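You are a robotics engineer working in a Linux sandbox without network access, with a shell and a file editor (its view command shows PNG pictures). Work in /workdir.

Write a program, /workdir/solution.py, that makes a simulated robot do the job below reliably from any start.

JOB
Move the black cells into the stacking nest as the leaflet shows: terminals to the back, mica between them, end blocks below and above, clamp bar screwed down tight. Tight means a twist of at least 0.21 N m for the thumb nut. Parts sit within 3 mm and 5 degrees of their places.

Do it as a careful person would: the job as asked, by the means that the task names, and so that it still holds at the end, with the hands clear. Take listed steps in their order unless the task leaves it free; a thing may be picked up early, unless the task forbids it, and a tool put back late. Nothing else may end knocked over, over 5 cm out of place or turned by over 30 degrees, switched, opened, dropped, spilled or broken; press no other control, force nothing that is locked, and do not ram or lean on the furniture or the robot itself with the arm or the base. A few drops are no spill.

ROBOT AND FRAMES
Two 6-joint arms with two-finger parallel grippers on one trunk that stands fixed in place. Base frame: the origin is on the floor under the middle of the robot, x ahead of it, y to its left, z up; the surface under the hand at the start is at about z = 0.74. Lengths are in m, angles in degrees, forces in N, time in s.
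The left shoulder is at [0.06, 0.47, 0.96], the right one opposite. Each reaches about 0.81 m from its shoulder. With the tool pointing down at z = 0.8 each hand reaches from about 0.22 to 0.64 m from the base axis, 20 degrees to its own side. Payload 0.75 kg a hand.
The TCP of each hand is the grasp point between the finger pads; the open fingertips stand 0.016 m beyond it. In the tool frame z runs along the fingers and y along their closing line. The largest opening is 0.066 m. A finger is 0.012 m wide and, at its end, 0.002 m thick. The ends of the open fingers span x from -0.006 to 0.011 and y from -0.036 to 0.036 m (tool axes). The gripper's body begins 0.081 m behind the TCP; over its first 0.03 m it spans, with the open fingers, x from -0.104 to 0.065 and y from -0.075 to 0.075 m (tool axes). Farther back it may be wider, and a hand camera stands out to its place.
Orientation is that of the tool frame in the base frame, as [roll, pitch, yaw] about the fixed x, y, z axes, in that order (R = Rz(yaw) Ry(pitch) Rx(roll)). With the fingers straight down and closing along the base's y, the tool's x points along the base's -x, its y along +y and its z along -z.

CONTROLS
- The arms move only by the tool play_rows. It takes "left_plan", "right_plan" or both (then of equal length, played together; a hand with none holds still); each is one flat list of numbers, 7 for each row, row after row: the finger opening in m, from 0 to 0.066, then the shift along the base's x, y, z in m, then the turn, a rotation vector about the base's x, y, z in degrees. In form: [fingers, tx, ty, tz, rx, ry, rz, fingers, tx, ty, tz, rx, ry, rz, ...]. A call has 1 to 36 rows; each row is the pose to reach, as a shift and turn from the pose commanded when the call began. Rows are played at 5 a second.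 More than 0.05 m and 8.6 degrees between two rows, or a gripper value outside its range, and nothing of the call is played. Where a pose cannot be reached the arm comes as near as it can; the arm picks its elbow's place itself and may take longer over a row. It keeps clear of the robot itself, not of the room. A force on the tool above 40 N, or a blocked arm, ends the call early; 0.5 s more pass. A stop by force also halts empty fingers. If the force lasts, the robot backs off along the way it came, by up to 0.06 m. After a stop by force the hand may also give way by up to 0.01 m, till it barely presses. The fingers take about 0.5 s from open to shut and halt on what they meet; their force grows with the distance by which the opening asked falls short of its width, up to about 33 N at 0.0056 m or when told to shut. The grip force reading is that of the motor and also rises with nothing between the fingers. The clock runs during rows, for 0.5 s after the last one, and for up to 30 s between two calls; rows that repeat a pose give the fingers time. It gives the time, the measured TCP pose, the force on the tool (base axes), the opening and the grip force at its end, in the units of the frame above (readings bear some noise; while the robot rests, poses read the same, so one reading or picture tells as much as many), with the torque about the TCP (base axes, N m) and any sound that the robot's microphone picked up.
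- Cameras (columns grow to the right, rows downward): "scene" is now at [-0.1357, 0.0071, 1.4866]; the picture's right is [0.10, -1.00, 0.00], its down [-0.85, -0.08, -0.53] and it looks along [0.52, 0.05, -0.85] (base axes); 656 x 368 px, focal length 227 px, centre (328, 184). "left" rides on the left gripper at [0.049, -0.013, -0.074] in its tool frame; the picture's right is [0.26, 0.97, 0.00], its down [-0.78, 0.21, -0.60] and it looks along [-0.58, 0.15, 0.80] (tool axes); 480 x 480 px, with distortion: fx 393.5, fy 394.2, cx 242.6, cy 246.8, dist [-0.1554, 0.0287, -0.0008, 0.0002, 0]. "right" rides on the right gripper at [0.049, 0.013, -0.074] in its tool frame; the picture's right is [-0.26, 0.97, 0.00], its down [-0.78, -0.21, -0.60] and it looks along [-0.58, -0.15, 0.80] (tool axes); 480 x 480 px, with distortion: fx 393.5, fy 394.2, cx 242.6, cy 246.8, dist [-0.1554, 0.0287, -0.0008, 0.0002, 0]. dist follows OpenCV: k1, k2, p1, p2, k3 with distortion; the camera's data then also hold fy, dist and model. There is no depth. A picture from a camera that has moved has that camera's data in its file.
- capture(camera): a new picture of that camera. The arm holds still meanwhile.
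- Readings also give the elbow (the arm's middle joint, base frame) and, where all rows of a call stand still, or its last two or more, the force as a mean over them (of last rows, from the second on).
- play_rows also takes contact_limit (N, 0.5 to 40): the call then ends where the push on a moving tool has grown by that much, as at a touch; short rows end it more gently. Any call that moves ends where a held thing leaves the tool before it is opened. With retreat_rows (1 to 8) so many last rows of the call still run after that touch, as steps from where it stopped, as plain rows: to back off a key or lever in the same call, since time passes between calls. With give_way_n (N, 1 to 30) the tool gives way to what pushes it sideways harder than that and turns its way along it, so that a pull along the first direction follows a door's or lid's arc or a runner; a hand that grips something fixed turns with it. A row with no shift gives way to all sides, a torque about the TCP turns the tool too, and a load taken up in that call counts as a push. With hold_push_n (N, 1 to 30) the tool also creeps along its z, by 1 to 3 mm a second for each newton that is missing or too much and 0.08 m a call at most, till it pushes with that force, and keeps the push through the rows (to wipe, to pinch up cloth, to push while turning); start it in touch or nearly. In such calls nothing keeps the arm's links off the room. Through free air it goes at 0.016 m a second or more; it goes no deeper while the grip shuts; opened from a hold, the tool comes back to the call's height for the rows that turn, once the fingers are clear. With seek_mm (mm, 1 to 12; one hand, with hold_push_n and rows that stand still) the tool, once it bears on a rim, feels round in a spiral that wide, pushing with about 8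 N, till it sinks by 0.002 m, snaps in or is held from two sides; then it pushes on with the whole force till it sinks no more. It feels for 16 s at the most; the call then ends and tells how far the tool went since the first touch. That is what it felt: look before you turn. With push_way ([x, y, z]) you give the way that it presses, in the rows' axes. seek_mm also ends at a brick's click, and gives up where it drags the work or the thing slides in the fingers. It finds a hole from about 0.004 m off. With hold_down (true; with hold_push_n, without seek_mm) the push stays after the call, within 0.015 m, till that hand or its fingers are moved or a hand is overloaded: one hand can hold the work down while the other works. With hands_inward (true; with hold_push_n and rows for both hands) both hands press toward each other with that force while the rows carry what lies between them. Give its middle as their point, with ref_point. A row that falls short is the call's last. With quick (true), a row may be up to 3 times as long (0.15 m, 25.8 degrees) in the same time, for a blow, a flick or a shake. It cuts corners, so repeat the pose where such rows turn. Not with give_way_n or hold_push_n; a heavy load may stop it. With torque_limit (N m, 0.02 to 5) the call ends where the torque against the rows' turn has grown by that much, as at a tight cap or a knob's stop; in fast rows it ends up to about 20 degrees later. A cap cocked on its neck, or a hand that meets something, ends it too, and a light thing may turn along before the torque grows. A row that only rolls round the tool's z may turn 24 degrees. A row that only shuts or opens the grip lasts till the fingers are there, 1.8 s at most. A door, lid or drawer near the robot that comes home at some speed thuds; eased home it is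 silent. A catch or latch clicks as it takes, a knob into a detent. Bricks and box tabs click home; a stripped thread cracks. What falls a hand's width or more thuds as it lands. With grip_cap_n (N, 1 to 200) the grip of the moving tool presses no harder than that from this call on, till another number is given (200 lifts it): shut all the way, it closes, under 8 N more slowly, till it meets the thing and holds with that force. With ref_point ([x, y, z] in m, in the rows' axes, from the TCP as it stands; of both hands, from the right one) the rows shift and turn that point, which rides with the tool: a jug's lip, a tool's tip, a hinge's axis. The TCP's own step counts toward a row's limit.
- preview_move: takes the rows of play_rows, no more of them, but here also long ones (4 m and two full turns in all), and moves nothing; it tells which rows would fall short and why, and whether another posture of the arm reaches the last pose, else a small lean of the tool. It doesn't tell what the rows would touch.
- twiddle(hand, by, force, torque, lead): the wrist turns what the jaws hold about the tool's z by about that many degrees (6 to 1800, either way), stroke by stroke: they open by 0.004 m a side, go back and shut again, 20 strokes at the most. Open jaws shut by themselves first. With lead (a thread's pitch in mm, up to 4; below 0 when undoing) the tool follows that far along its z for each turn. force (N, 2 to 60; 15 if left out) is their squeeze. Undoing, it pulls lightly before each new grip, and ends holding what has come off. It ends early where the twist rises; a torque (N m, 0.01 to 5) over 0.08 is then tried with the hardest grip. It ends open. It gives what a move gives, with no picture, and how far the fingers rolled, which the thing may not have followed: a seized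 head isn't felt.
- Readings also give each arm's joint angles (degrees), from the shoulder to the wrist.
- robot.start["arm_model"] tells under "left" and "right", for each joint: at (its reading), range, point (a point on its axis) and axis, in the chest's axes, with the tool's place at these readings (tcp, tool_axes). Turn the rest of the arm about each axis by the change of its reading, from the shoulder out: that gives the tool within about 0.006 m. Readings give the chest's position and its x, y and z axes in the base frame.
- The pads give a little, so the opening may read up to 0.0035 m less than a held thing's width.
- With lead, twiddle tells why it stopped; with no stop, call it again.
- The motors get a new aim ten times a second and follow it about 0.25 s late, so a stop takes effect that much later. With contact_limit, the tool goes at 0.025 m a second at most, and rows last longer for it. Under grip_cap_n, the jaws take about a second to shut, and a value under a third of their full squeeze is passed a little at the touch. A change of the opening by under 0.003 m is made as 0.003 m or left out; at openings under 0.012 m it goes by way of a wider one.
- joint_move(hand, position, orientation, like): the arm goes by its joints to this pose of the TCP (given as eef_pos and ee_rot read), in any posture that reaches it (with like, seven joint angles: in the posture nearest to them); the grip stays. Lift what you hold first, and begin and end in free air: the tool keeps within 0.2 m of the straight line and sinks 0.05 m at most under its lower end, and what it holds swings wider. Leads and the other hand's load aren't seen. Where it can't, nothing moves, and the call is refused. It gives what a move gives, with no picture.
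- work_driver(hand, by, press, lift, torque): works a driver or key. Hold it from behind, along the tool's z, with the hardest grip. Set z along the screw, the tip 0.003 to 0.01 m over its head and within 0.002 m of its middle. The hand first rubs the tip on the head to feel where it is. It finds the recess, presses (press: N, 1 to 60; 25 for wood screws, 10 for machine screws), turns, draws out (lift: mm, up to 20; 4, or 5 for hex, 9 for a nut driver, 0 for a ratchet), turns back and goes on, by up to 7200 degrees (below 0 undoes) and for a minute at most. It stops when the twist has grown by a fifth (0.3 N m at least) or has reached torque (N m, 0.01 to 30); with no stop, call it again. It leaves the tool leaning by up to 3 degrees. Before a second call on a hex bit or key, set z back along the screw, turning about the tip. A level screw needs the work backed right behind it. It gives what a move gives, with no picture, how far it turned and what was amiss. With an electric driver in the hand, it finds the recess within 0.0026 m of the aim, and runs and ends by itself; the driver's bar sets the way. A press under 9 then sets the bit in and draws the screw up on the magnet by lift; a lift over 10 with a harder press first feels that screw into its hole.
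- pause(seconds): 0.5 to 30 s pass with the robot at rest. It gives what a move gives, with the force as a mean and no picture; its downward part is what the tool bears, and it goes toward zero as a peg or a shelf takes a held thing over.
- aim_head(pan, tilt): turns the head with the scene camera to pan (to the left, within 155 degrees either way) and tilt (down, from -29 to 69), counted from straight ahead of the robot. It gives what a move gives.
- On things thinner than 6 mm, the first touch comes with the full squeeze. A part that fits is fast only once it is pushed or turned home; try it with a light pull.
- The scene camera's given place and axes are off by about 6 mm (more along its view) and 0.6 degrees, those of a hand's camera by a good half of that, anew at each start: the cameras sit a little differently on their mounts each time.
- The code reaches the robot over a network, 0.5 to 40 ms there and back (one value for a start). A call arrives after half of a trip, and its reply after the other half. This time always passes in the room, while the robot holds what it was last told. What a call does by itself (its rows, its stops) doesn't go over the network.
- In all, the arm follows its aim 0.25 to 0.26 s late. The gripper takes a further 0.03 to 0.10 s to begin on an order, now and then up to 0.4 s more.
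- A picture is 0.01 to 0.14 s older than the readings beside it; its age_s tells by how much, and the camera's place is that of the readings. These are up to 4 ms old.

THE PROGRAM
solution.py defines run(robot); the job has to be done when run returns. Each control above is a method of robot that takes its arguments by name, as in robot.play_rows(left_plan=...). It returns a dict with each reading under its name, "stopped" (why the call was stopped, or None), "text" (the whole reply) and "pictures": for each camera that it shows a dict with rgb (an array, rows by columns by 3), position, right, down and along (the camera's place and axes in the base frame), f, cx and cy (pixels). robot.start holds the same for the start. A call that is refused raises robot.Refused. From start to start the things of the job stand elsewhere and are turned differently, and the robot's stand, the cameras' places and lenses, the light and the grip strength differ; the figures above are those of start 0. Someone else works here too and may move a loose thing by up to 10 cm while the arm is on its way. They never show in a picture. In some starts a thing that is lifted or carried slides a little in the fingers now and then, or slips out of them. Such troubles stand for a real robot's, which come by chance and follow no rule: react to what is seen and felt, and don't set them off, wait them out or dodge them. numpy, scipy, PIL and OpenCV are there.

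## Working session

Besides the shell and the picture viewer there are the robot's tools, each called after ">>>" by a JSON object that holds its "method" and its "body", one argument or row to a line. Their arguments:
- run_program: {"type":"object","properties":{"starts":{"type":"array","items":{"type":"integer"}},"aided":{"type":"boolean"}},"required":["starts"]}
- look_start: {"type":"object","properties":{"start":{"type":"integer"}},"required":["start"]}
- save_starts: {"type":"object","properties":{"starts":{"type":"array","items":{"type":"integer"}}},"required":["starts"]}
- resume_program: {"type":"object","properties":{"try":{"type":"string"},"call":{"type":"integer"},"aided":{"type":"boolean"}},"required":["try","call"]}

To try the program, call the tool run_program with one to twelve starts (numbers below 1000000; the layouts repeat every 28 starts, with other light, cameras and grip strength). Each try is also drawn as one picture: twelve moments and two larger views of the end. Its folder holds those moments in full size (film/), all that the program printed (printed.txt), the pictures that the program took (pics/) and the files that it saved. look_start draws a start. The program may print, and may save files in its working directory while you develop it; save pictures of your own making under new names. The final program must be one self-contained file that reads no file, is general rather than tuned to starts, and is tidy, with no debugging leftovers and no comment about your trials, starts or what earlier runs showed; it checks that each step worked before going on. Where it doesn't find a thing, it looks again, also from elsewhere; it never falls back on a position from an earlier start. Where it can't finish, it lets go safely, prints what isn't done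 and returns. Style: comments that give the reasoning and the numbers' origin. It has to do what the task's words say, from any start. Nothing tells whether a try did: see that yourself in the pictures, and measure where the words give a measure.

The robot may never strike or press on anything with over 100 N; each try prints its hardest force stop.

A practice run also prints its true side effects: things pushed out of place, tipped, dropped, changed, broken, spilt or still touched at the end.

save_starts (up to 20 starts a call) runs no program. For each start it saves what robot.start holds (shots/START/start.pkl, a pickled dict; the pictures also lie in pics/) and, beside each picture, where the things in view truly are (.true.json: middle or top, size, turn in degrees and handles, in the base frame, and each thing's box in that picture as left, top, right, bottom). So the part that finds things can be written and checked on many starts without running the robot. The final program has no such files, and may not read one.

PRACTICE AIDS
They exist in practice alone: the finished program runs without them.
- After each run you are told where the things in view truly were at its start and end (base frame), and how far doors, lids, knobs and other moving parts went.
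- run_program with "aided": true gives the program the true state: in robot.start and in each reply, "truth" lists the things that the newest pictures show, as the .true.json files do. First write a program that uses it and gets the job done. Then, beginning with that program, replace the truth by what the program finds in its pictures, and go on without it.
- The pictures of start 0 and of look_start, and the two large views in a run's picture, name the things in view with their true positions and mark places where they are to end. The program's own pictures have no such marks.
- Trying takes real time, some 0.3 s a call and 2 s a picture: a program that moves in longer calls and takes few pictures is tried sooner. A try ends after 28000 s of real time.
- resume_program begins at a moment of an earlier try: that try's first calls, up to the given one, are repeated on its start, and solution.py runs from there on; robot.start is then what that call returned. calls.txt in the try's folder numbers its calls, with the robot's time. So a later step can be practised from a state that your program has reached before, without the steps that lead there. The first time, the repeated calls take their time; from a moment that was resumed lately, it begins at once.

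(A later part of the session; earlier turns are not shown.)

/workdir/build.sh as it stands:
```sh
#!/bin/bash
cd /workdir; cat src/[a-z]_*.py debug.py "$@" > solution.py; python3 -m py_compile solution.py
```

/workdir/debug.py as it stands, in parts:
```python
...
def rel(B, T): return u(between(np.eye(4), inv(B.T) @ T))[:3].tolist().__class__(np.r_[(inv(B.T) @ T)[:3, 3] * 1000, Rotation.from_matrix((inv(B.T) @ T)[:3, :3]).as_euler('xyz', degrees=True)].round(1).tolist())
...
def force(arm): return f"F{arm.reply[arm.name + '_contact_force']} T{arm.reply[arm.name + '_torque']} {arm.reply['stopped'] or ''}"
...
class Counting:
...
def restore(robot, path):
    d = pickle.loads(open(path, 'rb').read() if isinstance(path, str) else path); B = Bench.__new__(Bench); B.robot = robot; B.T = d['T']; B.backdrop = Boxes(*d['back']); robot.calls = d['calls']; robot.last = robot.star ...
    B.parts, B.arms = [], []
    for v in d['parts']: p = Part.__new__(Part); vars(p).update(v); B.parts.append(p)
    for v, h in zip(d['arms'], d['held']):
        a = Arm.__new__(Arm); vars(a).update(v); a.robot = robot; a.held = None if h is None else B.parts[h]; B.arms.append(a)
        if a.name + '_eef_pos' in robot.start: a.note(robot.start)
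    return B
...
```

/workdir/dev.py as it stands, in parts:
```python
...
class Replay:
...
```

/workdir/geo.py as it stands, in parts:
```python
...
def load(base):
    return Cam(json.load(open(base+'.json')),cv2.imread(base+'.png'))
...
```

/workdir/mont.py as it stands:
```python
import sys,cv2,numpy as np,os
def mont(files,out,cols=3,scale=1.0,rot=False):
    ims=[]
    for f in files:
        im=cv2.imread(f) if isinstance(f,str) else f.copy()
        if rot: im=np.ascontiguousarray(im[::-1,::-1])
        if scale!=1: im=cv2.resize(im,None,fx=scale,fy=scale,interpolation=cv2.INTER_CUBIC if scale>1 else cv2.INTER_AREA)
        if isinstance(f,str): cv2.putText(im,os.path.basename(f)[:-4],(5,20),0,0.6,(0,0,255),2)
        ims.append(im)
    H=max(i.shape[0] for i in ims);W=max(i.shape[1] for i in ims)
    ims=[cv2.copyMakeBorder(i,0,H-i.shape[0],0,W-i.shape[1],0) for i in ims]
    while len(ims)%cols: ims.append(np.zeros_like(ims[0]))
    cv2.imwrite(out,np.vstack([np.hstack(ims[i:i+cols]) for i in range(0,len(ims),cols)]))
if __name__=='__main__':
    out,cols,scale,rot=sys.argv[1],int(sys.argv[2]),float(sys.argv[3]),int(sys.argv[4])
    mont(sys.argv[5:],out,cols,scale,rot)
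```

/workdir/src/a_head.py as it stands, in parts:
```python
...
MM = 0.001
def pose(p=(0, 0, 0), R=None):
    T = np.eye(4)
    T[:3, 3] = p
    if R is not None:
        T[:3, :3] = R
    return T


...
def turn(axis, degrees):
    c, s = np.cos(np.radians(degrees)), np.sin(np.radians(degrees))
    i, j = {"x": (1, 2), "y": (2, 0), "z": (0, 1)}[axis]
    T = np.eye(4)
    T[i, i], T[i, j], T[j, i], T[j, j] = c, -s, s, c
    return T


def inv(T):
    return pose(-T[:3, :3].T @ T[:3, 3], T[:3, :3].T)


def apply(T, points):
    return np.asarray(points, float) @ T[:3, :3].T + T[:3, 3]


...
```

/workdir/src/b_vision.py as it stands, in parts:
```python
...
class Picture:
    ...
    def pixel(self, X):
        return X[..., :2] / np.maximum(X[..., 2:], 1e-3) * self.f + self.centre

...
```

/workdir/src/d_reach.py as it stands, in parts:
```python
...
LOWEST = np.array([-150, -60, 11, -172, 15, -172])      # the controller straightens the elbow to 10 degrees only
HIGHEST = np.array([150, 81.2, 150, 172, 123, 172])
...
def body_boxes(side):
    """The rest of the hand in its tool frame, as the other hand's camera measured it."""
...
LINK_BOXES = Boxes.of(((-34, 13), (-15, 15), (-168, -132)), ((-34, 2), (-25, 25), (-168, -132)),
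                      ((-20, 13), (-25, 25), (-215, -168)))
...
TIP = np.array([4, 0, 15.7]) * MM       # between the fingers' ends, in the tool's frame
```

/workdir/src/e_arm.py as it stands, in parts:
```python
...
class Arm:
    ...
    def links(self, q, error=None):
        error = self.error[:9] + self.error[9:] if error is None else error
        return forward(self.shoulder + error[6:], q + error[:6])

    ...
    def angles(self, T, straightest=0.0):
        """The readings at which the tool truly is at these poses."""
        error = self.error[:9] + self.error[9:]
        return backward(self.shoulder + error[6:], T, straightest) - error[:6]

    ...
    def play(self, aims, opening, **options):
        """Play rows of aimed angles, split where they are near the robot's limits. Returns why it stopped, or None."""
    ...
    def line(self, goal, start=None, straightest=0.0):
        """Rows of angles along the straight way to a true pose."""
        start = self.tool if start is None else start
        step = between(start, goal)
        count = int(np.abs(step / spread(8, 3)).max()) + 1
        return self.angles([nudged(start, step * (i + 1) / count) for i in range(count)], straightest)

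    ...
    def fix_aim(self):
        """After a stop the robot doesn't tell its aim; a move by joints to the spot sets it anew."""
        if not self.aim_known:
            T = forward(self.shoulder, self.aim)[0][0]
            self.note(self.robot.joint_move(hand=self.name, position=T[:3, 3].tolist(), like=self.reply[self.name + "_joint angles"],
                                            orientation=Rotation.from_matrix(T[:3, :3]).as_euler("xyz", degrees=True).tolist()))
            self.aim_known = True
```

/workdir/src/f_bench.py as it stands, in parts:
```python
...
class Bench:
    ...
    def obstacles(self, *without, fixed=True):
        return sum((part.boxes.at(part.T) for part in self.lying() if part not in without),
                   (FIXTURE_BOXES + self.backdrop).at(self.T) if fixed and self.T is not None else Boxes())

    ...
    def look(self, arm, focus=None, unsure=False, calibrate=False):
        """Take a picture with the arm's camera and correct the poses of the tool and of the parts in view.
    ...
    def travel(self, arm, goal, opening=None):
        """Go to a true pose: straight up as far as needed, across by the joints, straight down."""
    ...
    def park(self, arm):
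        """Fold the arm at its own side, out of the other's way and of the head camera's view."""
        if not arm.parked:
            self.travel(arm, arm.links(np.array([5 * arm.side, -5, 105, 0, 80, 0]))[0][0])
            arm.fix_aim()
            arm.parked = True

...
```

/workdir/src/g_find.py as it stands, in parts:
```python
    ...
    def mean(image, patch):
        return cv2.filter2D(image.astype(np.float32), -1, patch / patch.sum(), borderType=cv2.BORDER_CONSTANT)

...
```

```bash
cd /workdir; sed -n 80,100p runs/017_start26/printed.txt | cut -c1-260; sed -n 14,45p runs/017_start26/calls.txt | cut -c1-260
```

```text
  look4 c15 left fix 510/601 d=[ 1.1 -2.4  3.   0.1 -0.   0.1] | 15/16 d=[ 6.6  0.6  1.6 -0.2  0.4  0. ]
  look5 c18 right fix 105/145 d=[ 0.2  0.1  0.5 -0.1  0.  -0.2] | 89/92 d=[ 3.1 -1.7 -1.3  0.  -1.  -0.5]
CHECKPOINT 0 call 18 t=48.6,51.4 cpu=16
  look6 c21 left fix 0/0 d=[-0.3 -1.6  0.1 -0.3 -0.  -0.1] | 62/81 d=[ 0.7  4.   0.1 -0.1  0.6  0.5]
    take nut left lean36.0 tilt0.0 yaw84.0 x0.0 al0.0 d-2.0 off [ 0.2  6.  33.7  0.3  1.4  1.4]
  look7 c25 left fix 0/0 d=[ 0.  -0.   0.1  0.  -0.  -0. ] | 68/82 d=[ 0.1  0.1 -0.1 -0.1  0.1 -0. ]
    take nut left lean36.0 tilt0.0 yaw84.0 x-0.0 al-0.0 d-2.0 off [ 0.5  0.6 19.2  0.1  0.2  0. ]
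    at grip [ 1.2  1.6  0.  -0.3  0.1  0.5] touch False F[-2.5, 2.5, 1.8] T[0.01, 0.11, 0.02] 
    opening 0.029 28.8
Trouble: stopped while lifting the nut: stopped in row 5 (left hand): the force on the tool passed its limit at 40 N (the readings are from after the stop); the commanded pose is now the measured one
Trouble: the left arm was stopped on its way: stopped in row 4 (left hand): the force on the tool passed its limit at 40 N (the readings are from after the stop); the commanded pose is now the measured one
Trouble: the left arm was stopped on its way: stopped in row 4 (left hand): the force on the tool passed its limit at 47 N (the readings are from after the stop); the commanded pose is now the measured one
Trouble: the left arm was stopped on its way: stopped in row 4 (left hand): the force on the tool passed its limit at 48 N (the readings are from after the stop); the commanded pose is now the measured one
Trouble: the left arm was stopped on its way: stopped in row 4 (left hand): the force on the tool passed its limit at 49 N (the readings are from after the stop); the commanded pose is now the measured one
Trouble: the left arm was stopped on its way: stopped in row 4 (left hand): the force on the tool passed its limit at 40 N (the readings are from after the stop); the commanded pose is now the measured one
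Trouble: the left arm was stopped on its way: stopped in row 4 (left hand): the force on the tool passed its limit at 40 N (the readings are from after the stop); the commanded pose is now the measured one
Trouble: the left arm was stopped on its way: stopped in row 4 (left hand): the force on the tool passed its limit at 47 N (the readings are from after the stop); the commanded pose is now the measured one
Trouble: the left arm was stopped on its way: stopped in row 4 (left hand): the force on the tool passed its limit at 47 N (the readings are from after the stop); the commanded pose is now the measured one
Trouble: the left arm was stopped on its way: stopped in row 3 (left hand): the force on the tool passed its limit at 61 N (the readings are from after the stop); the commanded pose is now the measured one
Trouble: the left arm was stopped on its way: stopped in row 3 (left hand): the force on the tool passed its limit at 47 N (the readings are from after the stop); the commanded pose is now the measured one
Trouble: the left arm was stopped on its way: stopped in row 3 (left hand): the force on the tool passed its limit at 54 N (the readings are from after the stop); the commanded pose is now the measured one
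14 44.5 s play_rows
15 44.5 s capture
16 48.6 s play_rows
17 51.4 s play_rows
18 51.4 s capture
19 55.0 s play_rows
20 61.6 s play_rows
21 61.7 s capture
22 63.1 s play_rows
23 64.1 s play_rows
24 65.0 s play_rows
25 65.1 s capture
26 66.9 s play_rows
27 67.8 s play_rows
28 69.3 s play_rows
29 70.8 s play_rows
30 72.2 s play_rows
31 73.5 s play_rows
32 74.8 s play_rows
33 76.2 s play_rows
34 77.5 s play_rows
35 78.7 s play_rows
36 79.9 s play_rows
37 81.2 s play_rows
38 82.8 s play_rows
39 83.7 s play_rows
40 85.5 s play_rows
41 87.2 s play_rows
42 88.6 s play_rows
43 89.4 s joint_move
44 90.5 s play_rows
45 92.7 s play_rows
```

View /workdir/runs/017_start26/film/03_62s.png

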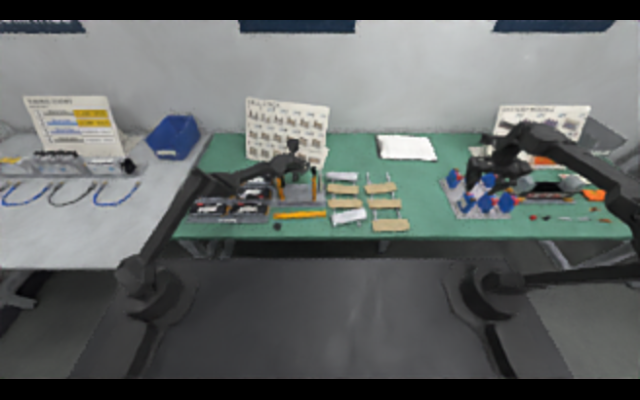

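```bash
cd /workdir; python3 - <<'E'
import cv2,numpy as np
a=cv2.imread('runs/017_start26/v006.jpg'); b=cv2.imread('runs/017_start26/v007.jpg')
f=cv2.imread('runs/017_start26/film/04_78s.png')[110:230,200:380]; f=cv2.resize(f,None,fx=4.4,fy=4.4,interpolation=cv2.INTER_CUBIC)
f=(255*(f/255.)**0.6).astype(np.uint8)
cv2.imwrite('tmp/a.png',np.hstack([b,f[:528]]))
E
cat an9.py; python3 - <<'E'
import pickle,numpy as np
np.set_printoptions(linewidth=200,suppress=True,precision=1)
L=pickle.load(open('/workdir/runs/017_start26/log.pkl','rb'))[0]
for l in L[10:26]: print(l['t'],l['arm'][0],'goal',l['goal'],'aim',l['aim'],'q',l['q'],l['force'],bool(l['stopped']))
E
```

```text
from dev import *
L,S,BF=pickle.load(open('runs/017_start26/log.pkl','rb'))
st=[b for b in BF if b[0]==7][0]
B=restore(Replay(None),st[1]); arm=B.arms[0]; part=B.parts[st[3]]
A=[l for l in L if l['arm']=='left']
ob=B.obstacles(part)
for l in A[6:14]:
    q=l['q']; tool,link,fore=arm.links(q)
    print(l['t'],rel(B,tool[0]),q,l['force'],[round(float(gaps(T,bx,ob)[0])*1000,1) for T,bx in((tool,finger_boxes(0.03)),(tool,body_boxes(1)),(link,LINK_BOXES),(fore,FOREARM_BOXES))], 'wrist',rel(B,fore[0])[:3])
bb=body_boxes(1); tool=arm.links(A[9]['q'])[0]
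for i in range(len(bb.T)):
    g=[float(gaps(tool,Boxes(bb.T[i],bb.half[i]),Boxes(ob.T[j],ob.half[j]))[0]) for j in range(len(ob.T))]; j=np.argmin(g); print(i,g[j]*1000,rel(B,ob.T[j]),ob.half[j]*1000)
61.6 l goal [-35.9  73.9  33.9  26.1  44.3 -42.8] aim [-36.1  73.5  33.8  26.3  44.3 -42.8] q [-36.1  73.7  33.9  26.8  44.2 -42.5] [3.5, -1.7, 4.5] False
63.1 l goal [-35.5  75.   33.4  25.9  44.5 -43. ] aim [-35.3  74.7  32.7  25.8  44.5 -43.2] q [-35.5  75.3  33.   25.9  44.4 -42.7] [-5.5, 3.5, 2.0] False
64.1 l goal [-35.5  75.   33.4  25.9  44.5 -43. ] aim [-35.3  73.9  33.2  25.8  44.5 -43.4] q [-35.5  75.3  33.   25.9  44.5 -43. ] [4.8, -5.3, -0.6] False
65.0 l goal [-35.5  75.   33.4  25.9  44.5 -43. ] aim [-35.2  73.7  33.5  25.8  44.5 -43.4] q [-35.6  75.3  33.   26.   44.5 -43.1] [6.8, -5.6, -0.9] False
66.9 l goal [-35.4  77.2  32.8  26.4  42.9 -43.8] aim [-35.1  76.7  32.4  26.1  42.9 -44.2] q [-35.1  77.2  32.8  26.2  43.1 -43.9] [-3.7, 2.9, 3.4] False
67.8 l goal [-35.4  77.2  32.8  26.4  42.9 -43.8] aim [-35.5  76.7  32.4  26.3  42.8 -44.2] q [-35.2  77.3  32.7  26.2  43.  -44.1] [-2.5, 2.5, 1.8] False
70.8 l goal [-35.3  73.7  33.   24.9  46.1 -42.3] aim [-35.3  75.6  33.1  25.5  43.1 -43.2] q [-35.2  77.1  32.8  25.6  43.1 -43. ] [7.2, -3.9, -2.7] True
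72.2 l goal [-35.3  74.2  33.   25.1  45.6 -42.6] aim [-35.4  75.5  32.7  25.2  43.4 -42.3] q [-35.2  77.   32.7  25.3  43.4 -42.1] [7.4, -5.1, -3.1] True
73.5 l goal [-35.3  74.2  33.   25.1  45.6 -42.6] aim [-35.4  76.4  33.4  25.   42.9 -41. ] q [-35.2  76.8  33.1  25.   43.1 -40.6] [8.3, -4.4, -3.2] True
74.8 l goal [-35.3  74.2  33.   25.1  45.6 -42.6] aim [-35.4  76.4  33.2  24.2  43.4 -39. ] q [-35.2  76.9  32.8  24.2  43.5 -38.6] [6.9, -3.2, -3.3] True
76.2 l goal [-35.3  74.2  33.   25.1  45.6 -42.6] aim [-35.4  76.2  33.2  23.1  43.8 -36.2] q [-35.2  76.7  32.8  23.1  44.  -35.8] [7.1, -3.9, -5.6] True
77.5 l goal [-35.3  74.2  33.   25.1  45.6 -42.6] aim [-35.3  76.2  32.3  22.4  45.5 -35. ] q [-35.1  76.7  32.   22.4  45.7 -34.7] [6.8, -3.4, -2.5] True
78.7 l goal [-35.3  74.2  33.   25.1  45.6 -42.6] aim [-35.3  76.3  32.   21.6  45.9 -33.3] q [-35.1  76.8  31.7  21.6  46.1 -33. ] [7.4, -3.8, -4.0] True
79.9 l goal [-35.3  74.2  33.   25.1  45.6 -42.6] aim [-35.3  76.2  32.   21.2  46.4 -31.5] q [-35.1  76.7  31.6  21.2  46.6 -31.1] [8.3, -5.5, -4.8] True
81.2 l goal [-35.3  74.2  33.   25.1  45.6 -42.6] aim [-35.3  76.2  31.2  20.   48.  -28.7] q [-35.1  76.7  30.9  20.   48.1 -28.3] [6.7, -4.0, -3.6] True
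82.8 l goal [-35.3  74.2  33.   25.1  45.6 -42.6] aim [-35.5  72.7  33.3  25.1  45.4 -42.9] q [-35.2  75.   31.9  25.2  46.5 -42.8] [4.5, -3.2, -2.1] False
```

View /workdir/tmp/a.png

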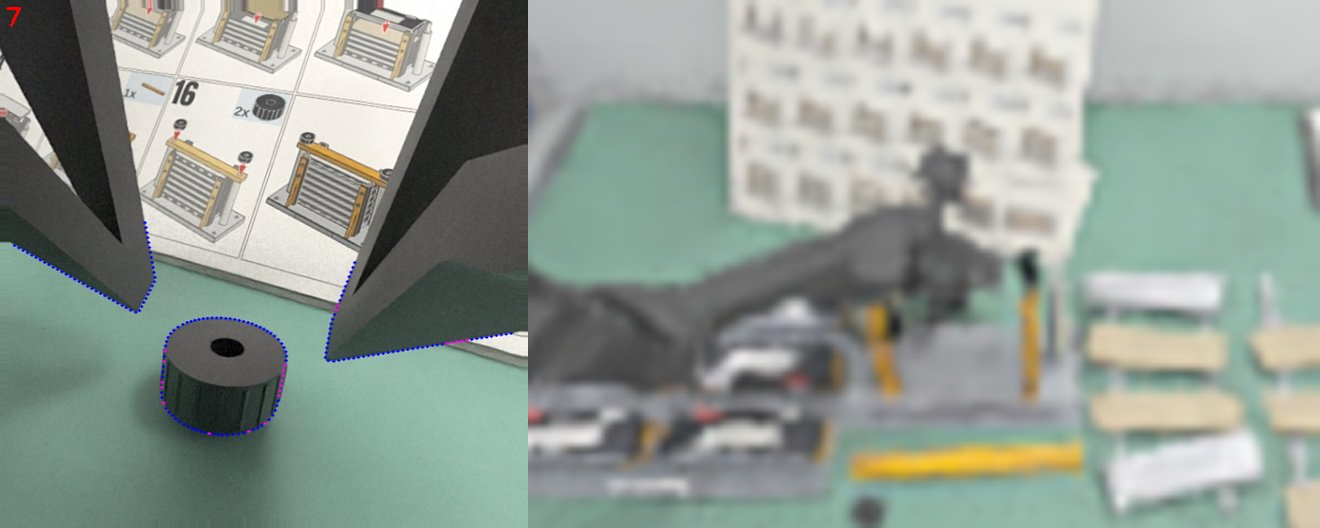

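```bash
cd /workdir; cat > an10.py <<'E'
from dev import *
L,S,BF=pickle.load(open('runs/017_start26/log.pkl','rb'))
st=[b for b in BF if b[0]==7][0]
B=restore(Replay(None),st[1]); arm=B.arms[0]; part=B.parts[st[3]]
A=[l for l in L if l['arm']=='left' and l['t']>66]
pts={'tip':TIP*1000,'railL':(0,75,-85),'railR':(0,-75,-85),'cam':(54,-13,-80),'hous':(-100,0,-100),'wrist':(0,0,-199)}
for l in A[:40]:
    tool=inv(B.T)@arm.links(l['q'])[0][0]
    print(l['t'],'S' if l['stopped'] else ' ',l['held'],*[f"{k}{apply(tool,np.array(p)*MM)*1000}" for k,p in pts.items()])
E
python3 an10.py; grep -n "" runs/017_start26/printed.txt | sed -n 100,112p | cut -c1-200;  tail -30 runs/017_start26/printed.txt | cut -c1-200
```

```text
66.9   None tip[121.2  29.6   7.5] railL[ 73.4 109.9  91.4] railR[ 60.2 -39.5  92.9] cam[24.5 25.5 57.1] hous[139.7  29.4 162. ] wrist[  1.4  41.9 185.3]
67.8   None tip[120.9  28.    7. ] railL[ 73.  108.6  90.5] railR[ 59.8 -40.8  92.4] cam[24.1 24.2 56.4] hous[139.2  28.3 161.5] wrist[  0.9  40.9 184.6]
70.8 S nut tip[119.9  27.2   8. ] railL[ 73.3 108.1  92.1] railR[ 58.3 -41.2  93.4] cam[23.3 24.3 57.8] hous[138.8  26.7 162.4] wrist[  0.8  40.9 186.1]
72.2 S nut tip[119.4  27.4   8.2] railL[ 73.8 108.1  93. ] railR[ 57.5 -41.   93.5] cam[22.9 25.  58.4] hous[138.8  25.8 162.6] wrist[  1.1  40.9 187. ]
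73.5 S nut tip[118.7  26.7   8.4] railL[ 74.8 107.6  93.9] railR[ 55.3 -41.1  93. ] cam[22.2 26.  58.5] hous[138.   23.3 162.7] wrist[  0.6  41.2 187.2]
74.8 S nut tip[117.6  26.4   8.3] railL[ 76.  107.2  95. ] railR[ 53.4 -41.   92.6] cam[21.5 27.1 59.1] hous[138.   20.9 162.4] wrist[  1.2  41.3 188.1]
76.2 S nut tip[115.5  25.6   8.8] railL[ 77.3 106.3  97.2] railR[ 50.  -41.1  92.7] cam[19.9 28.5 60.6] hous[137.1  16.9 162.7] wrist[  1.2  41.3 190. ]
77.5 S nut tip[114.7  27.4  11.5] railL[ 77.8 107.2 101.3] railR[ 50.2 -40.1  95.5] cam[19.8 29.9 64.6] hous[138.4  17.  164.9] wrist[  2.9  41.2 194.3]
78.7 S nut tip[113.4  26.5  11. ] railL[ 78.7 106.3 101.6] railR[ 48.4 -40.5  95.1] cam[19.  30.3 64.9] hous[138.1  14.6 164.1] wrist[  3.3  41.  194.8]
79.9 S nut tip[111.8  26.3  11.4] railL[ 79.4 105.5 103.3] railR[ 45.8 -40.4  94.8] cam[17.8 31.4 65.8] hous[137.1  11.6 164.1] wrist[  3.2  40.6 196. ]
81.2 S nut tip[109.5  26.6  12.9] railL[ 80.7 104.9 106.9] railR[ 43.1 -39.9  96.3] cam[16.6 33.2 69.1] hous[136.9   8.3 165. ] wrist[  4.3  40.3 199.7]
82.8   nut tip[121.4  29.4  32.9] railL[ 73.1 108.9 117.4] railR[ 61.5 -40.7 118.2] cam[24.9 24.2 82.9] hous[140.6  28.7 187.2] wrist[  2.4  39.6 211.3]
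83.7   nut tip[121.1  28.1  36.1] railL[ 72.8 108.2 120. ] railR[ 60.8 -41.3 121.6] cam[24.5 23.4 85.8] hous[139.9  28.3 190.5] wrist[  1.6  39.7 214.1]
85.5   nut tip[121.1  28.   12.6] railL[ 72.7 108.7  95.8] railR[ 59.2 -40.6  97.7] cam[24.  24.4 61.4] hous[138.3  28.4 167.2] wrist[ -0.1  41.2 189.4]
88.6 S None tip[120.7  27.9  15.1] railL[ 74.  108.9  99. ] railR[ 57.6 -40.2  99.7] cam[23.6 25.8 64. ] hous[138.1  26.8 169.6] wrist[  0.   42.1 192.1]
90.5 S None tip[119.6  25.9  16.2] railL[ 75.5 108.2 100.3] railR[ 53.6 -40.2 100.1] cam[22.2 27.1 64.5] hous[136.   23.3 170.9] wrist[ -1.5  43.6 192.6]
94.4 S None tip[118.7  26.4  16.7] railL[ 76.  108.  102.1] railR[ 52.7 -40.1 100.3] cam[21.7 27.9 65.7] hous[136.3  21.8 171.2] wrist[ -0.9  43.1 194.2]
96.2 S None tip[118.1  24.2  17.5] railL[ 77.9 106.8 103.1] railR[ 48.7 -40.3 100. ] cam[20.8 29.2 65.7] hous[134.1  17.7 172.1] wrist[ -2.3  44.3 194.1]
99.7 S None tip[116.5  23.8  16.6] railL[ 78.1 106.1 103.5] railR[ 46.  -40.3  98.5] cam[19.4 30.1 65.2] hous[132.7  15.  171.1] wrist[ -3.1  44.  193.9]
101.5 S None tip[116.2  21.   17.8] railL[ 80.6 103.9 105.3] railR[ 41.7 -40.8  98. ] cam[18.8 31.3 65.3] hous[130.    9.6 172.4] wrist[ -4.6  44.6 193.8]
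105.3 S None tip[114.9  20.6  17.7] railL[ 81.5 103.2 106.3] railR[ 39.7 -40.6  97.6] cam[18.1 32.3 65.9] hous[129.4   7.1 172. ] wrist[ -4.4  44.6 194.7]
107.2 S None tip[112.8  18.4  17.3] railL[ 83.5 100.3 108. ] railR[ 33.1 -40.3  94.7] cam[16.3 34.7 64.9] hous[124.6  -0.4 171.3] wrist[ -6.8  44.6 193.8]
109.9 S None tip[112.2  18.3  18.2] railL[ 83.9 100.1 109.3] railR[ 32.6 -40.2  95.9] cam[16.1 34.9 66.4] hous[124.9  -1.  172.1] wrist[ -6.2  44.6 195.5]
111.8 S None tip[110.1  16.6  18.1] railL[ 85.2  97.4 111.1] railR[ 26.4 -39.4  93.3] cam[14.5 37.3 65.7] hous[119.7  -7.5 171.5] wrist[ -8.9  44.8 194.7]
114.5 S None tip[108.   16.   17.4] railL[ 86.4  95.4 112.3] railR[ 22.8 -38.8  91.7] cam[13.4 38.9 65.9] hous[117.5 -12.  170.1] wrist[ -9.1  44.1 195.2]
116.3 S None tip[103.   13.9  15.8] railL[ 88.1  90.5 114.2] railR[ 12.9 -36.5  87.4] cam[10.6 42.8 65.2] hous[109.2 -21.8 167.1] wrist[-12.   44.2 194.5]
119.0 S None tip[102.4  13.6  15.5] railL[ 88.8  89.2 114.9] railR[ 11.4 -36.1  86.3] cam[10.5 43.5 65.2] hous[107.9 -24.2 166.3] wrist[-12.2  43.5 194.6]
120.9 S None tip[100.7  12.   16.3] railL[ 89.4  86.9 116.6] railR[  7.2 -34.8  85.9] cam[ 9.7 45.1 65.8] hous[103.5 -27.8 166.7] wrist[-13.9  44.5 195. ]
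123.6 S None tip[99.9 11.4 17.8] railL[ 89.5  86.1 118.3] railR[  6.4 -35.   87.7] cam[ 9.2 44.9 67.8] hous[103.1 -28.8 168.1] wrist[-13.8  44.1 197.1]
125.5 S None tip[98.9  9.9 19.2] railL[ 89.3  84.7 119.7] railR[  4.  -34.7  88.4] cam[ 8.6 45.1 68.6] hous[100.3 -30.5 169.4] wrist[-15.2  44.7 197.8]
128.2 S None tip[96.7  9.5 20.9] railL[ 89.   83.1 122.4] railR[  1.9 -34.8  90.5] cam[ 7.3 45.2 71.6] hous[ 99.  -32.8 170.6] wrist[-15.3  43.5 201. ]
130.2 S None tip[93.7  8.6 22.5] railL[ 88.7  81.1 125. ] railR[ -1.8 -33.9  92.1] cam[ 5.7 46.2 74.2] hous[ 95.8 -35.6 171.7] wrist[-16.2  43.4 203.7]
133.2 S None tip[91.3  7.9 24.9] railL[ 88.   79.1 128.4] railR[ -4.2 -34.3  94.7] cam[ 4.2 45.9 77.8] hous[ 93.9 -38.4 173.4] wrist[-16.7  41.6 207.4]
140.6   None tip[-213.3  391.6  255.6] railL[-221.2  468.8  354.3] railR[-205.5  319.7  358.4] cam[-265.5  375.5  349.7] hous[-114.6  405.1  375.1] wrist[-217.9  396.9  470.2]
151.2   None tip[-157.5  392.3  243.1] railL[-136.8  468.   341.2] railR[-134.7  318.   341.8] cam[-189.6  379.2  346.2] hous[-34.7 394.3 338.7] wrist[-115.7  393.7  453.8]
154.7   None tip[-46.  233.1 243.5] railL[ -0.5 296.2 342.1] railR[-50.6 154.9 341.7] cam[-80.8 231.4 346.5] hous[ 69.7 191.8 339. ] wrist[ -6.7 218.5 454.1]
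158.0   None tip[-199.8  117.4  225.6] railL[-132.2  156.   324.2] railR[-237.6   49.3  324.1] cam[-232.5  131.4  328.4] hous[-113.    31.6  322. ] wrist[-171.2   89.   436.5]
161.6   None tip[ 21.2  96.4 197.7] railL[ 47.4 168.3 297.3] railR[-29.7  39.6 297.5] cam[-42.6 119.6 282.6] hous[ 90.9  54.9 330.4] wrist[ -8.9 114.8 409.5]
166.5   None tip[-206.1  390.9  259.1] railL[-214.2  467.9  358.1] railR[-199.6  318.6  361.6] cam[-259.   374.9  352.8] hous[-108.1  403.4  379.3] wrist[-212.2  395.4  473.7]
186.8   None tip[120.8  24.4  41.2] railL[ 72.8 105.4 124.4] railR[ 56.4 -43.7 124.8] cam[22.9 22.2 88.5] hous[135.8  23.2 196. ] wrist[ -2.6  38.5 216.3]
100:Trouble: the left arm was stopped on its way: stopped in row 3 (left hand): the force on the tool passed its limit at 54 N (the readings are from after the stop); the commanded pose is now the mea
101:Trouble: the left arm was stopped on its way: stopped in row 3 (left hand): the force on the tool passed its limit at 48 N (the readings are from after the stop); the commanded pose is now the mea
102:Trouble: the left arm was stopped on its way: stopped in row 3 (left hand): the force on the tool passed its limit at 44 N (the readings are from after the stop); the commanded pose is now the mea
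103:Trouble: the left arm was stopped on its way: stopped in row 3 (left hand): the force on the tool passed its limit at 46 N (the readings are from after the stop); the commanded pose is now the mea
104:Trouble: the left arm was stopped on its way: stopped in row 3 (left hand): the force on the tool passed its limit at 44 N (the readings are from after the stop); the commanded pose is now the mea
105:Trouble: the left arm was stopped on its way: stopped in row 3 (left hand): the force on the tool passed its limit at 42 N (the readings are from after the stop); the commanded pose is now the mea
106:Trouble: the left arm was stopped on its way: stopped in row 4 (left hand): the force on the tool passed its limit at 42 N (the readings are from after the stop); the commanded pose is now the mea
107:      candidate cell [ 80. 207.] 0 0.71
108:        fit 22 24 [76.6, 205.1, 23.3, -0.1, 0.2, 0.5]
109:      candidate cell [-103.  381.] 175 0.69
110:        fit 50 60 [-111.6, 376.9, 25.1, -1.1, 14.0, 175.3]
111:      candidate cell [-100.  207.] 0 0.63
112:        fit 56 70 [-103.2, 205.0, 23.2, 0.1, 0.1, -0.4]
      candidate bar [-130.   -9.] 5 0.8
        fit 58 58 [-119.4, -9.5, 6.2, 0.0, 0.0, 4.5]
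      candidate nut [-190.   72.] 0 0.65
        fit 20 20 [-182.8, 74.9, 9.1, -0.0, 0.0, -0.0]
      candidate nut [98. 24.] 0 0.65
        fit 5 5 [108.0, 25.8, 9.1, -0.0, 0.0, -0.0]
  look8 c81 scene fix 0/0 d=[ 1.4 -0.2 -2.3  0.   0.1 -0. ]
  look9 c83 left fix 159/174 d=[-0.7  0.5 -1.7  0.1  0.1 -0.1] | 119/121 d=[14.9  3.3 -0.5 -0.4  1.5  4.6]
  look10 c85 left fix 177/190 d=[-0.4 -0.8  0.8 -0.  -0.1  0.2] | 132/166 d=[ 4.6  1.9 -0.3  0.4  0.4  2.6]
  look11 c87 left fix 535/621 d=[0.1 0.1 1.8 0.1 0.  0. ] | 17/21 d=[ 7.1  0.4  0.2 -0.   0.1  0. ]
  look12 c89 left fix 284/300 d=[ 0.2 -1.5 -0.6 -0.1  0.2 -0.1] | 15/16 d=[11.8 -1.3  0.5 -0.1  0.  -0.1]
  look13 c92 right fix 165/202 d=[ 0.3 -0.1  0.5  0.2 -0.2  0.2] | 77/77 d=[ 6.9 -0.9 -1.2 -0.1  3.   0.5]
  look14 c94 right fix 274/343 d=[-0.4 -0.3 -0.4 -0.3  0.1 -0.1] | 94/94 d=[ 4.6 -0.3 -0.3  0.6  1.3 -0.1]
  look15 c96 right fix 116/152 d=[-0.   0.1  0.1 -0.   0.  -0.1] | 89/89 d=[ 6.7 -1.9 -1.4  0.3 -0.8  0. ]
CHECKPOINT 0 call 96 t=166.5,176.7 cpu=30
  look16 c99 left fix 0/0 d=[ 0.1 -0.7  0.6 -0.1 -0.1 -0. ] | 67/81 d=[ 0.8  2.7 -0.  -0.1  0.4 -0.2]
    take nut left lean36.0 tilt-0.0 yaw84.0 x-0.0 al0.0 d-2.0 off [ 0.3  3.6 34.7  0.1  0.7  0.1]
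  look17 c103 left fix 0/0 d=[-0.1 -0.1 -0.3  0.  -0.  -0. ] | 68/82 d=[ 0.1  0.2  0.2 -0.   0.3 -0.1]
    take nut left lean36.0 tilt0.0 yaw84.0 x-0.0 al0.0 d-2.0 off [ 0.7  1.6 17.6  0.2  0.2  0.2]
    at grip [ 0.4  1.5  1.2  0.6 -0.1 -0.2] touch False F[-2.6, 3.1, 3.5] T[0.07, 0.29, 0.0] 
    opening 0.0288 28.9
Trouble: stopped while lifting the nut: stopped in row 5 (left hand): the force on the tool passed its limit at 41 N (the readings are from after the stop); the commanded pose is now the measured one
Trouble: the left arm was stopped on its way: stopped in row 4 (left hand): the force on the tool passed its limit at 47 N (the readings are from after the stop); the commanded pose is now the measure
Trouble: the left arm was stopped on its way: stopped in row 4 (left hand): the force on the tool passed its limit at 47 N (the readings are from after the stop); the commanded pose is now the measure
Trouble: the left arm was stopped on its way: stopped in row 3 (left hand): the force on the tool passed its limit at 40 N (the readings are from after the stop); the commanded pose is now the measure
Trouble: the left arm was stopped on its way: stopped in row 4 (left hand): the force on the tool passed its limit at 47 N (the readings are from after the stop); the commanded pose is now the measure
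Trouble: the left arm was stopped on its way: stopped in row 4 (left hand): the force on the tool passed its limit at 40 N (the readings are from after the stop); the commanded pose is now the measure
Trouble: the left arm was stopped on its way: stopped in row 4 (left hand): the force on the tool passed its limit at 47 N (the readings are from after the stop); the commanded pose is now the measure
Trouble: the left arm was stopped on its way: stopped in row 4 (left hand): the force on the tool passed its limit at 40 N (the readings are from after the stop); the commanded pose is now the measure
Not done: the nuts aren't both tight. A cell isn't in place. A mica isn't in place. A block isn't in place. A bar isn't in place. A nut isn't in place.
```

```bash
cd /workdir; cat > ex12.py <<'E'
def run(robot):
    robot = Counting(robot)
    st = [b for b in pickle.load(open('/workdir/runs/017_start26/log.pkl','rb'))[2] if b[0]==7][0][1]
    B = restore(robot, st); L, R = B.arms
    L.aim = L.q - L.lag.mean(0)
    print(rel(B, L.tool), force(L))
    n = 0
    for eye, at in (((-90,-60,170),(30,40,110)), ((30,-150,200),(40,30,110)), ((110,-150,170),(50,20,90)), ((-20,-110,290),(30,50,140))):
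        eye, at = apply(B.T, np.array(eye)*MM), apply(B.T, np.array(at)*MM)
        z = (at-eye)/np.linalg.norm(at-eye); best=None
        for roll in range(0,360,10):
            x = np.cross(z,(0,0,1.)); x/=np.linalg.norm(x)
            C = pose(eye, np.c_[x,np.cross(z,x),z]) @ turn('z',roll)
            T = C @ inv(R.mount); q = R.angles(T)
            if ((q>LOWEST+5)&(q<HIGHEST-5)).all():
                room = B.room(R,q,B.obstacles(),0.066,far=0.2)[0]
                d = np.linalg.norm(T[:3,3]-apply(B.T,(0.05,0.03,0.13)))
                s = min(room,0.04)+0.1*d
                if room>0.015 and (best is None or s>best[0]): best=(s,T,room,d)
        print(best and (best[2:], rel(B,best[1])))
        if not best or best[3]<0.12: continue
        B.travel(R,best[1],0.066)
        v = B.look(R)
        tool,link,fore = L.links(L.q)
        im = (255*(np.clip(v.picture.rgb[:,:,::-1],0,255)/255)**0.55).astype(np.uint8); im=cv2.resize(im,None,fx=1.6,fy=1.6,interpolation=cv2.INTER_CUBIC)
        C = inv(v.tool@v.mount)
        for T,bx,col in ((tool[0],body_boxes(1),(0,0,255)),(link[0],LINK_BOXES,(255,0,0))):
            for Tb,h in zip(bx.T,bx.half):
                P=np.array(list(itertools.product((-1,1),repeat=3)))
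                uv=v.picture.pixel(apply(C@T@Tb,P*h))*1.6
                for i,j in itertools.combinations(range(8),2):
                    if abs(P[i]-P[j]).sum()==2: cv2.line(im,tuple(uv[i].astype(int)),tuple(uv[j].astype(int)),col,1,cv2.LINE_AA)
        cv2.imwrite(f'side{n}.jpg',im); n+=1
    B.park(R)
E
./build.sh ex12.py
```

```text
(no output)
```

>>> {"method": "resume_program", "body": {
  "try": "017_start26",
  "call": 29,
  "aided": true
}}

```text
start 26: the program ran to its end; ended at 85 s after 3 calls; force stops 1, the hardest at 40 N; side effects: st nut1 is still touched; picture: runs/019_start26/film.png
truly, at the start (base frame, m): end block middle [0.4, -0.118, 0.756], turned -76.0 degrees; black cell middle [0.435, 0.307, 0.763], turned -90.0 degrees; mica strip middle [0.362, -0.289, 0.751], turned -87.0 degrees; black cell middle [0.521, 0.307, 0.763], turned 90.0 degrees; mica strip middle [0.475, -0.11, 0.751], turned -91.0 degrees; black cell middle [0.615, 0.307, 0.763], turned -90.0 degrees; mica strip middle [0.475, -0.285, 0.751], turned -90.0 degrees; black cell middle [0.435, 0.48, 0.763], turned -90.0 degrees; mica strip middle [0.561, -0.105, 0.751], turned -94.0 degrees; black cell middle [0.525, 0.48, 0.763], turned -90.0 degrees; mica strip middle [0.568, -0.283, 0.751], turned -80.0 degrees; black cell middle [0.611, 0.48, 0.763], turned 90.0 degrees; end block middle [0.643, -0.105, 0.756], turned -94.0 degrees; clamp bar middle [0.416, 0.09, 0.746], turned -87.0 degrees; thumb nut middle [0.355, 0.176, 0.749], turned -144.0 degrees; thumb nut middle [0.649, 0.123, 0.749], turned -93.0 degrees
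truly, at the end (base frame, m): end block middle [0.4, -0.118, 0.756], turned -76.0 degrees; black cell middle [0.435, 0.307, 0.763], turned -90.0 degrees; mica strip middle [0.362, -0.289, 0.751], turned -87.0 degrees; black cell middle [0.521, 0.307, 0.763], turned 90.0 degrees; mica strip middle [0.475, -0.11, 0.751], turned -91.0 degrees; black cell middle [0.615, 0.307, 0.763], turned -90.0 degrees; mica strip middle [0.475, -0.285, 0.751], turned -90.0 degrees; black cell middle [0.435, 0.48, 0.763], turned -90.0 degrees; mica strip middle [0.561, -0.105, 0.751], turned -94.0 degrees; black cell middle [0.525, 0.48, 0.763], turned -90.0 degrees; mica strip middle [0.568, -0.283, 0.751], turned -80.0 degrees; black cell middle [0.611, 0.48, 0.763], turned 90.0 degrees; end block middle [0.643, -0.105, 0.756], turned -94.0 degrees; clamp bar middle [0.416, 0.09, 0.746], turned -87.0 degrees; thumb nut middle [0.355, 0.176, 0.749], turned -144.0 degrees; thumb nut middle [0.648, 0.124, 0.75], turned -93.0 degrees
[114.3, 28.1, 23.1, -179.4, 35.0, 174.6] F[7.2, -4.6, -3.2] T[0.14, 0.2, 0.1] stopped in row 5 (left hand): the force on the tool passed its limit at 40 N (the readings are from after the stop); the commanded pose is now the measured one
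None
None
None
((np.float64(0.03774878431900226), np.float64(0.1326893670940475)), [4.3, -44.9, 229.5, -137.6, -21.4, -46.1])
  look0 c26 right fix 410/686 d=[-0.  -0.3 -2.6  0.   0.3  0.3]
```

View /workdir/runs/019_start26/side0.jpg

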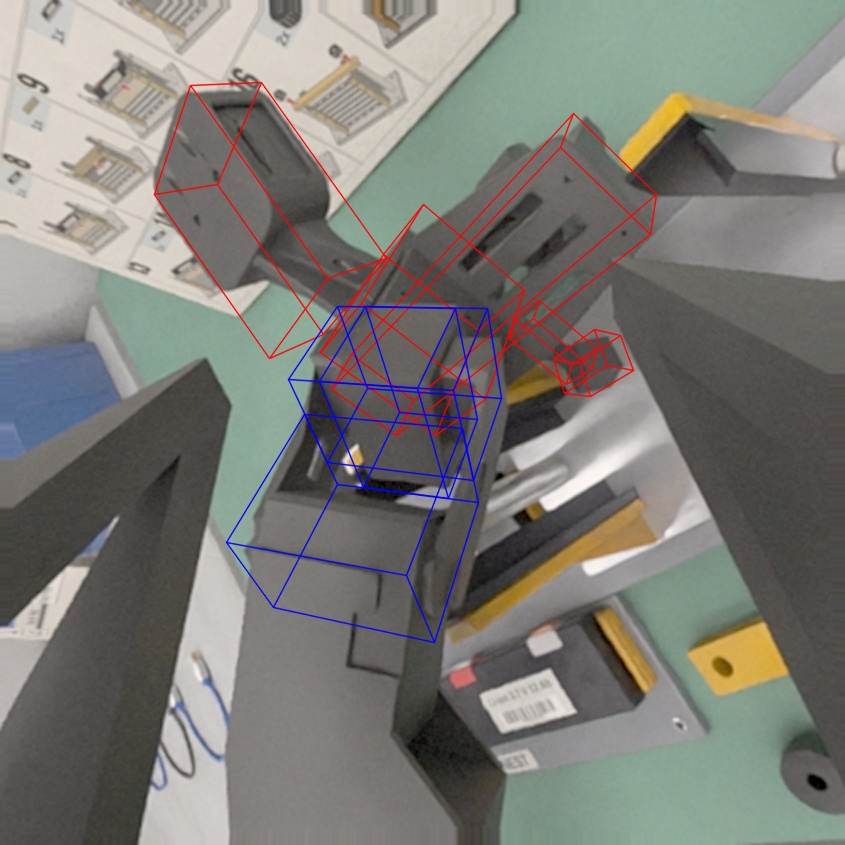

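```bash
cd /workdir; cat > ex12.py <<'E'
def run(robot):
    robot = Counting(robot)
    st = [b for b in pickle.load(open('/workdir/runs/017_start26/log.pkl','rb'))[2] if b[0]==7][0][1]
    B = restore(robot, st); L, R = B.arms
    L.aim = np.array([-35.5, 76.7, 32.4, 26.3, 42.8, -44.2]); L.aim_known=False; L.fix_aim()
    np.set_printoptions(precision=2)
    def show(tag): print(tag, 'aim', L.aim, 'q-aim', L.q - L.aim, force(L)[:70], rel(B, L.tool)[:3])
    show('start')
    a0 = L.aim.copy()
    for k in range(1, 9):
        s = L.play(np.array([a0 - [0, 0.5*k, 0, 0, 0, 0]]*2), 0.046); show(f'up{k}')
        if s: break
E
./build.sh ex12.py
```

```text
(no output)
```

>>> {"method": "resume_program", "body": {
  "try": "017_start26",
  "call": 27
}}

```text
start 26: the program ran to its end; ended at 76 s after 9 calls; force stops 0; side effects: none; picture: runs/020_start26/film.png
truly, at the start (base frame, m): end block middle [0.4, -0.118, 0.756], turned -76.0 degrees; black cell middle [0.435, 0.307, 0.763], turned -90.0 degrees; mica strip middle [0.362, -0.289, 0.751], turned -87.0 degrees; black cell middle [0.521, 0.307, 0.763], turned 90.0 degrees; mica strip middle [0.475, -0.11, 0.751], turned -91.0 degrees; black cell middle [0.615, 0.307, 0.763], turned -90.0 degrees; mica strip middle [0.475, -0.285, 0.751], turned -90.0 degrees; black cell middle [0.435, 0.48, 0.763], turned -90.0 degrees; mica strip middle [0.561, -0.105, 0.751], turned -94.0 degrees; black cell middle [0.525, 0.48, 0.763], turned -90.0 degrees; mica strip middle [0.568, -0.283, 0.751], turned -80.0 degrees; black cell middle [0.611, 0.48, 0.763], turned 90.0 degrees; end block middle [0.643, -0.105, 0.756], turned -94.0 degrees; clamp bar middle [0.416, 0.09, 0.746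], turned -87.0 degrees; thumb nut middle [0.355, 0.176, 0.749], turned -144.0 degrees; thumb nut middle [0.649, 0.123, 0.749], turned -93.0 degrees
truly, at the end (base frame, m): end block middle [0.4, -0.118, 0.756], turned -76.0 degrees; black cell middle [0.435, 0.307, 0.763], turned -90.0 degrees; mica strip middle [0.362, -0.289, 0.751], turned -87.0 degrees; black cell middle [0.521, 0.307, 0.763], turned 90.0 degrees; mica strip middle [0.475, -0.11, 0.751], turned -91.0 degrees; black cell middle [0.615, 0.307, 0.763], turned -90.0 degrees; mica strip middle [0.475, -0.285, 0.751], turned -90.0 degrees; black cell middle [0.435, 0.48, 0.763], turned -90.0 degrees; mica strip middle [0.561, -0.105, 0.751], turned -94.0 degrees; black cell middle [0.525, 0.48, 0.763], turned -90.0 degrees; mica strip middle [0.568, -0.283, 0.751], turned -80.0 degrees; black cell middle [0.611, 0.48, 0.763], turned 90.0 degrees; end block middle [0.643, -0.105, 0.756], turned -94.0 degrees; clamp bar middle [0.416, 0.09, 0.746], turned -87.0 degrees; thumb nut middle [0.355, 0.176, 0.749], turned -144.0 degrees; thumb nut middle [0.649, 0.123, 0.749], turned -93.0 degrees
start aim [-35.5  76.7  32.4  26.3  42.8 -44.2] q-aim [ 0.3   0.64  0.17 -0.08  0.23  0.17] F[-2.4, 3.3, 1.7] T[-0.02, 0.09, 0.0]  [115.4, 28.9, 22.0]
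up1 aim [-35.5  76.2  32.4  26.3  42.8 -44.2] q-aim [ 0.26  1.06  0.57  0.13 -0.29 -0.02] F[5.1, -3.3, 0.6] T[0.07, 0.22, 0.02]  [115.2, 28.4, 21.3]
up2 aim [-35.5  75.7  32.4  26.3  42.8 -44.2] q-aim [ 0.25  1.69  0.21 -0.18  0.19  0.44] F[4.0, -0.4, -4.7] T[0.04, 0.02, -0.06]  [114.8, 28.4, 21.2]
up3 aim [-35.5  75.2  32.4  26.3  42.8 -44.2] q-aim [ 0.26  2.15  0.27 -0.12  0.06  0.3 ] F[6.8, -3.6, -4.5] T[-0.05, -0.01, -0.06]  [115.0, 28.3, 21.4]
up4 aim [-35.5  74.7  32.4  26.3  42.8 -44.2] q-aim [ 0.21  2.51  0.27  0.16  0.14 -0.07] F[5.7, -3.7, -4.1] T[-0.08, -0.05, -0.01]  [115.4, 28.2, 23.2]
up5 aim [-35.5  74.2  32.4  26.3  42.8 -44.2] q-aim [ 0.21  2.52  0.4  -0.1   0.29 -0.11] F[3.9, -2.0, -3.0] T[-0.04, -0.07, -0.04]  [115.6, 27.5, 27.7]
up6 aim [-35.5  73.7  32.4  26.3  42.8 -44.2] q-aim [ 0.19  2.54  0.39 -0.29  0.05  0.24] F[4.8, -3.8, -3.5] T[-0.06, -0.07, -0.06]  [117.0, 25.6, 33.7]
up7 aim [-35.5  73.2  32.4  26.3  42.8 -44.2] q-aim [ 0.2   2.57  0.43 -0.17  0.11 -0.05] F[3.9, -3.4, -3.3] T[0.01, 0.05, 0.02]  [118.1, 25.2, 39.1]
up8 aim [-35.5  72.7  32.4  26.3  42.8 -44.2] q-aim [ 0.21  2.45  0.41 -0.29 -0.03  0.23] F[6.4, -4.3, -2.7] T[0.08, 0.1, 0.03]  [119.9, 23.7, 46.8]
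```

```bash
cd /workdir; cat > ex12.py <<'E'
def run(robot):
    robot = Counting(robot)
    st = [b for b in pickle.load(open('/workdir/runs/017_start26/log.pkl','rb'))[2] if b[0]==7][0][1]
    B = restore(robot, st); L, R = B.arms
    L.aim = np.array([-35.5, 76.7, 32.4, 26.3, 42.8, -44.2]); L.aim_known=False; L.fix_aim()
    np.set_printoptions(precision=2)
    print(L.lag)
    def show(tag): print(tag, 'aim', L.aim, 'q-aim', L.q - L.aim, force(L)[:100], rel(B, L.tool)[:3])
    show('start')
    a0 = L.aim.copy(); a1 = np.array([-35.3, 73.7-1.2, 33.0-0.3, 24.9, 46.1, -42.3])
    for k in range(1, 7):
        s = L.play(np.array([a0 + (a1-a0)*k/6]*2), 0.046); show(f'up{k}')
        if s: L.aim = L.q.copy(); L.aim_known=False; L.fix_aim(); break
    for name, d in (('only j2', [0,-4,0,0,0,0]), ('j2+j5', [0,-4,0,0,3,0]), ('all', a1-a0)):
        s = L.play(np.linspace(L.aim, a0, 10), 0.046); show('down')
        s = L.play(np.linspace(a0, a0 + d, 6)[1:], 0.046); show(name)
        if s: L.aim = L.q.copy(); L.aim_known=False; L.fix_aim()
E
./build.sh ex12.py
```

```text
(no output)
```

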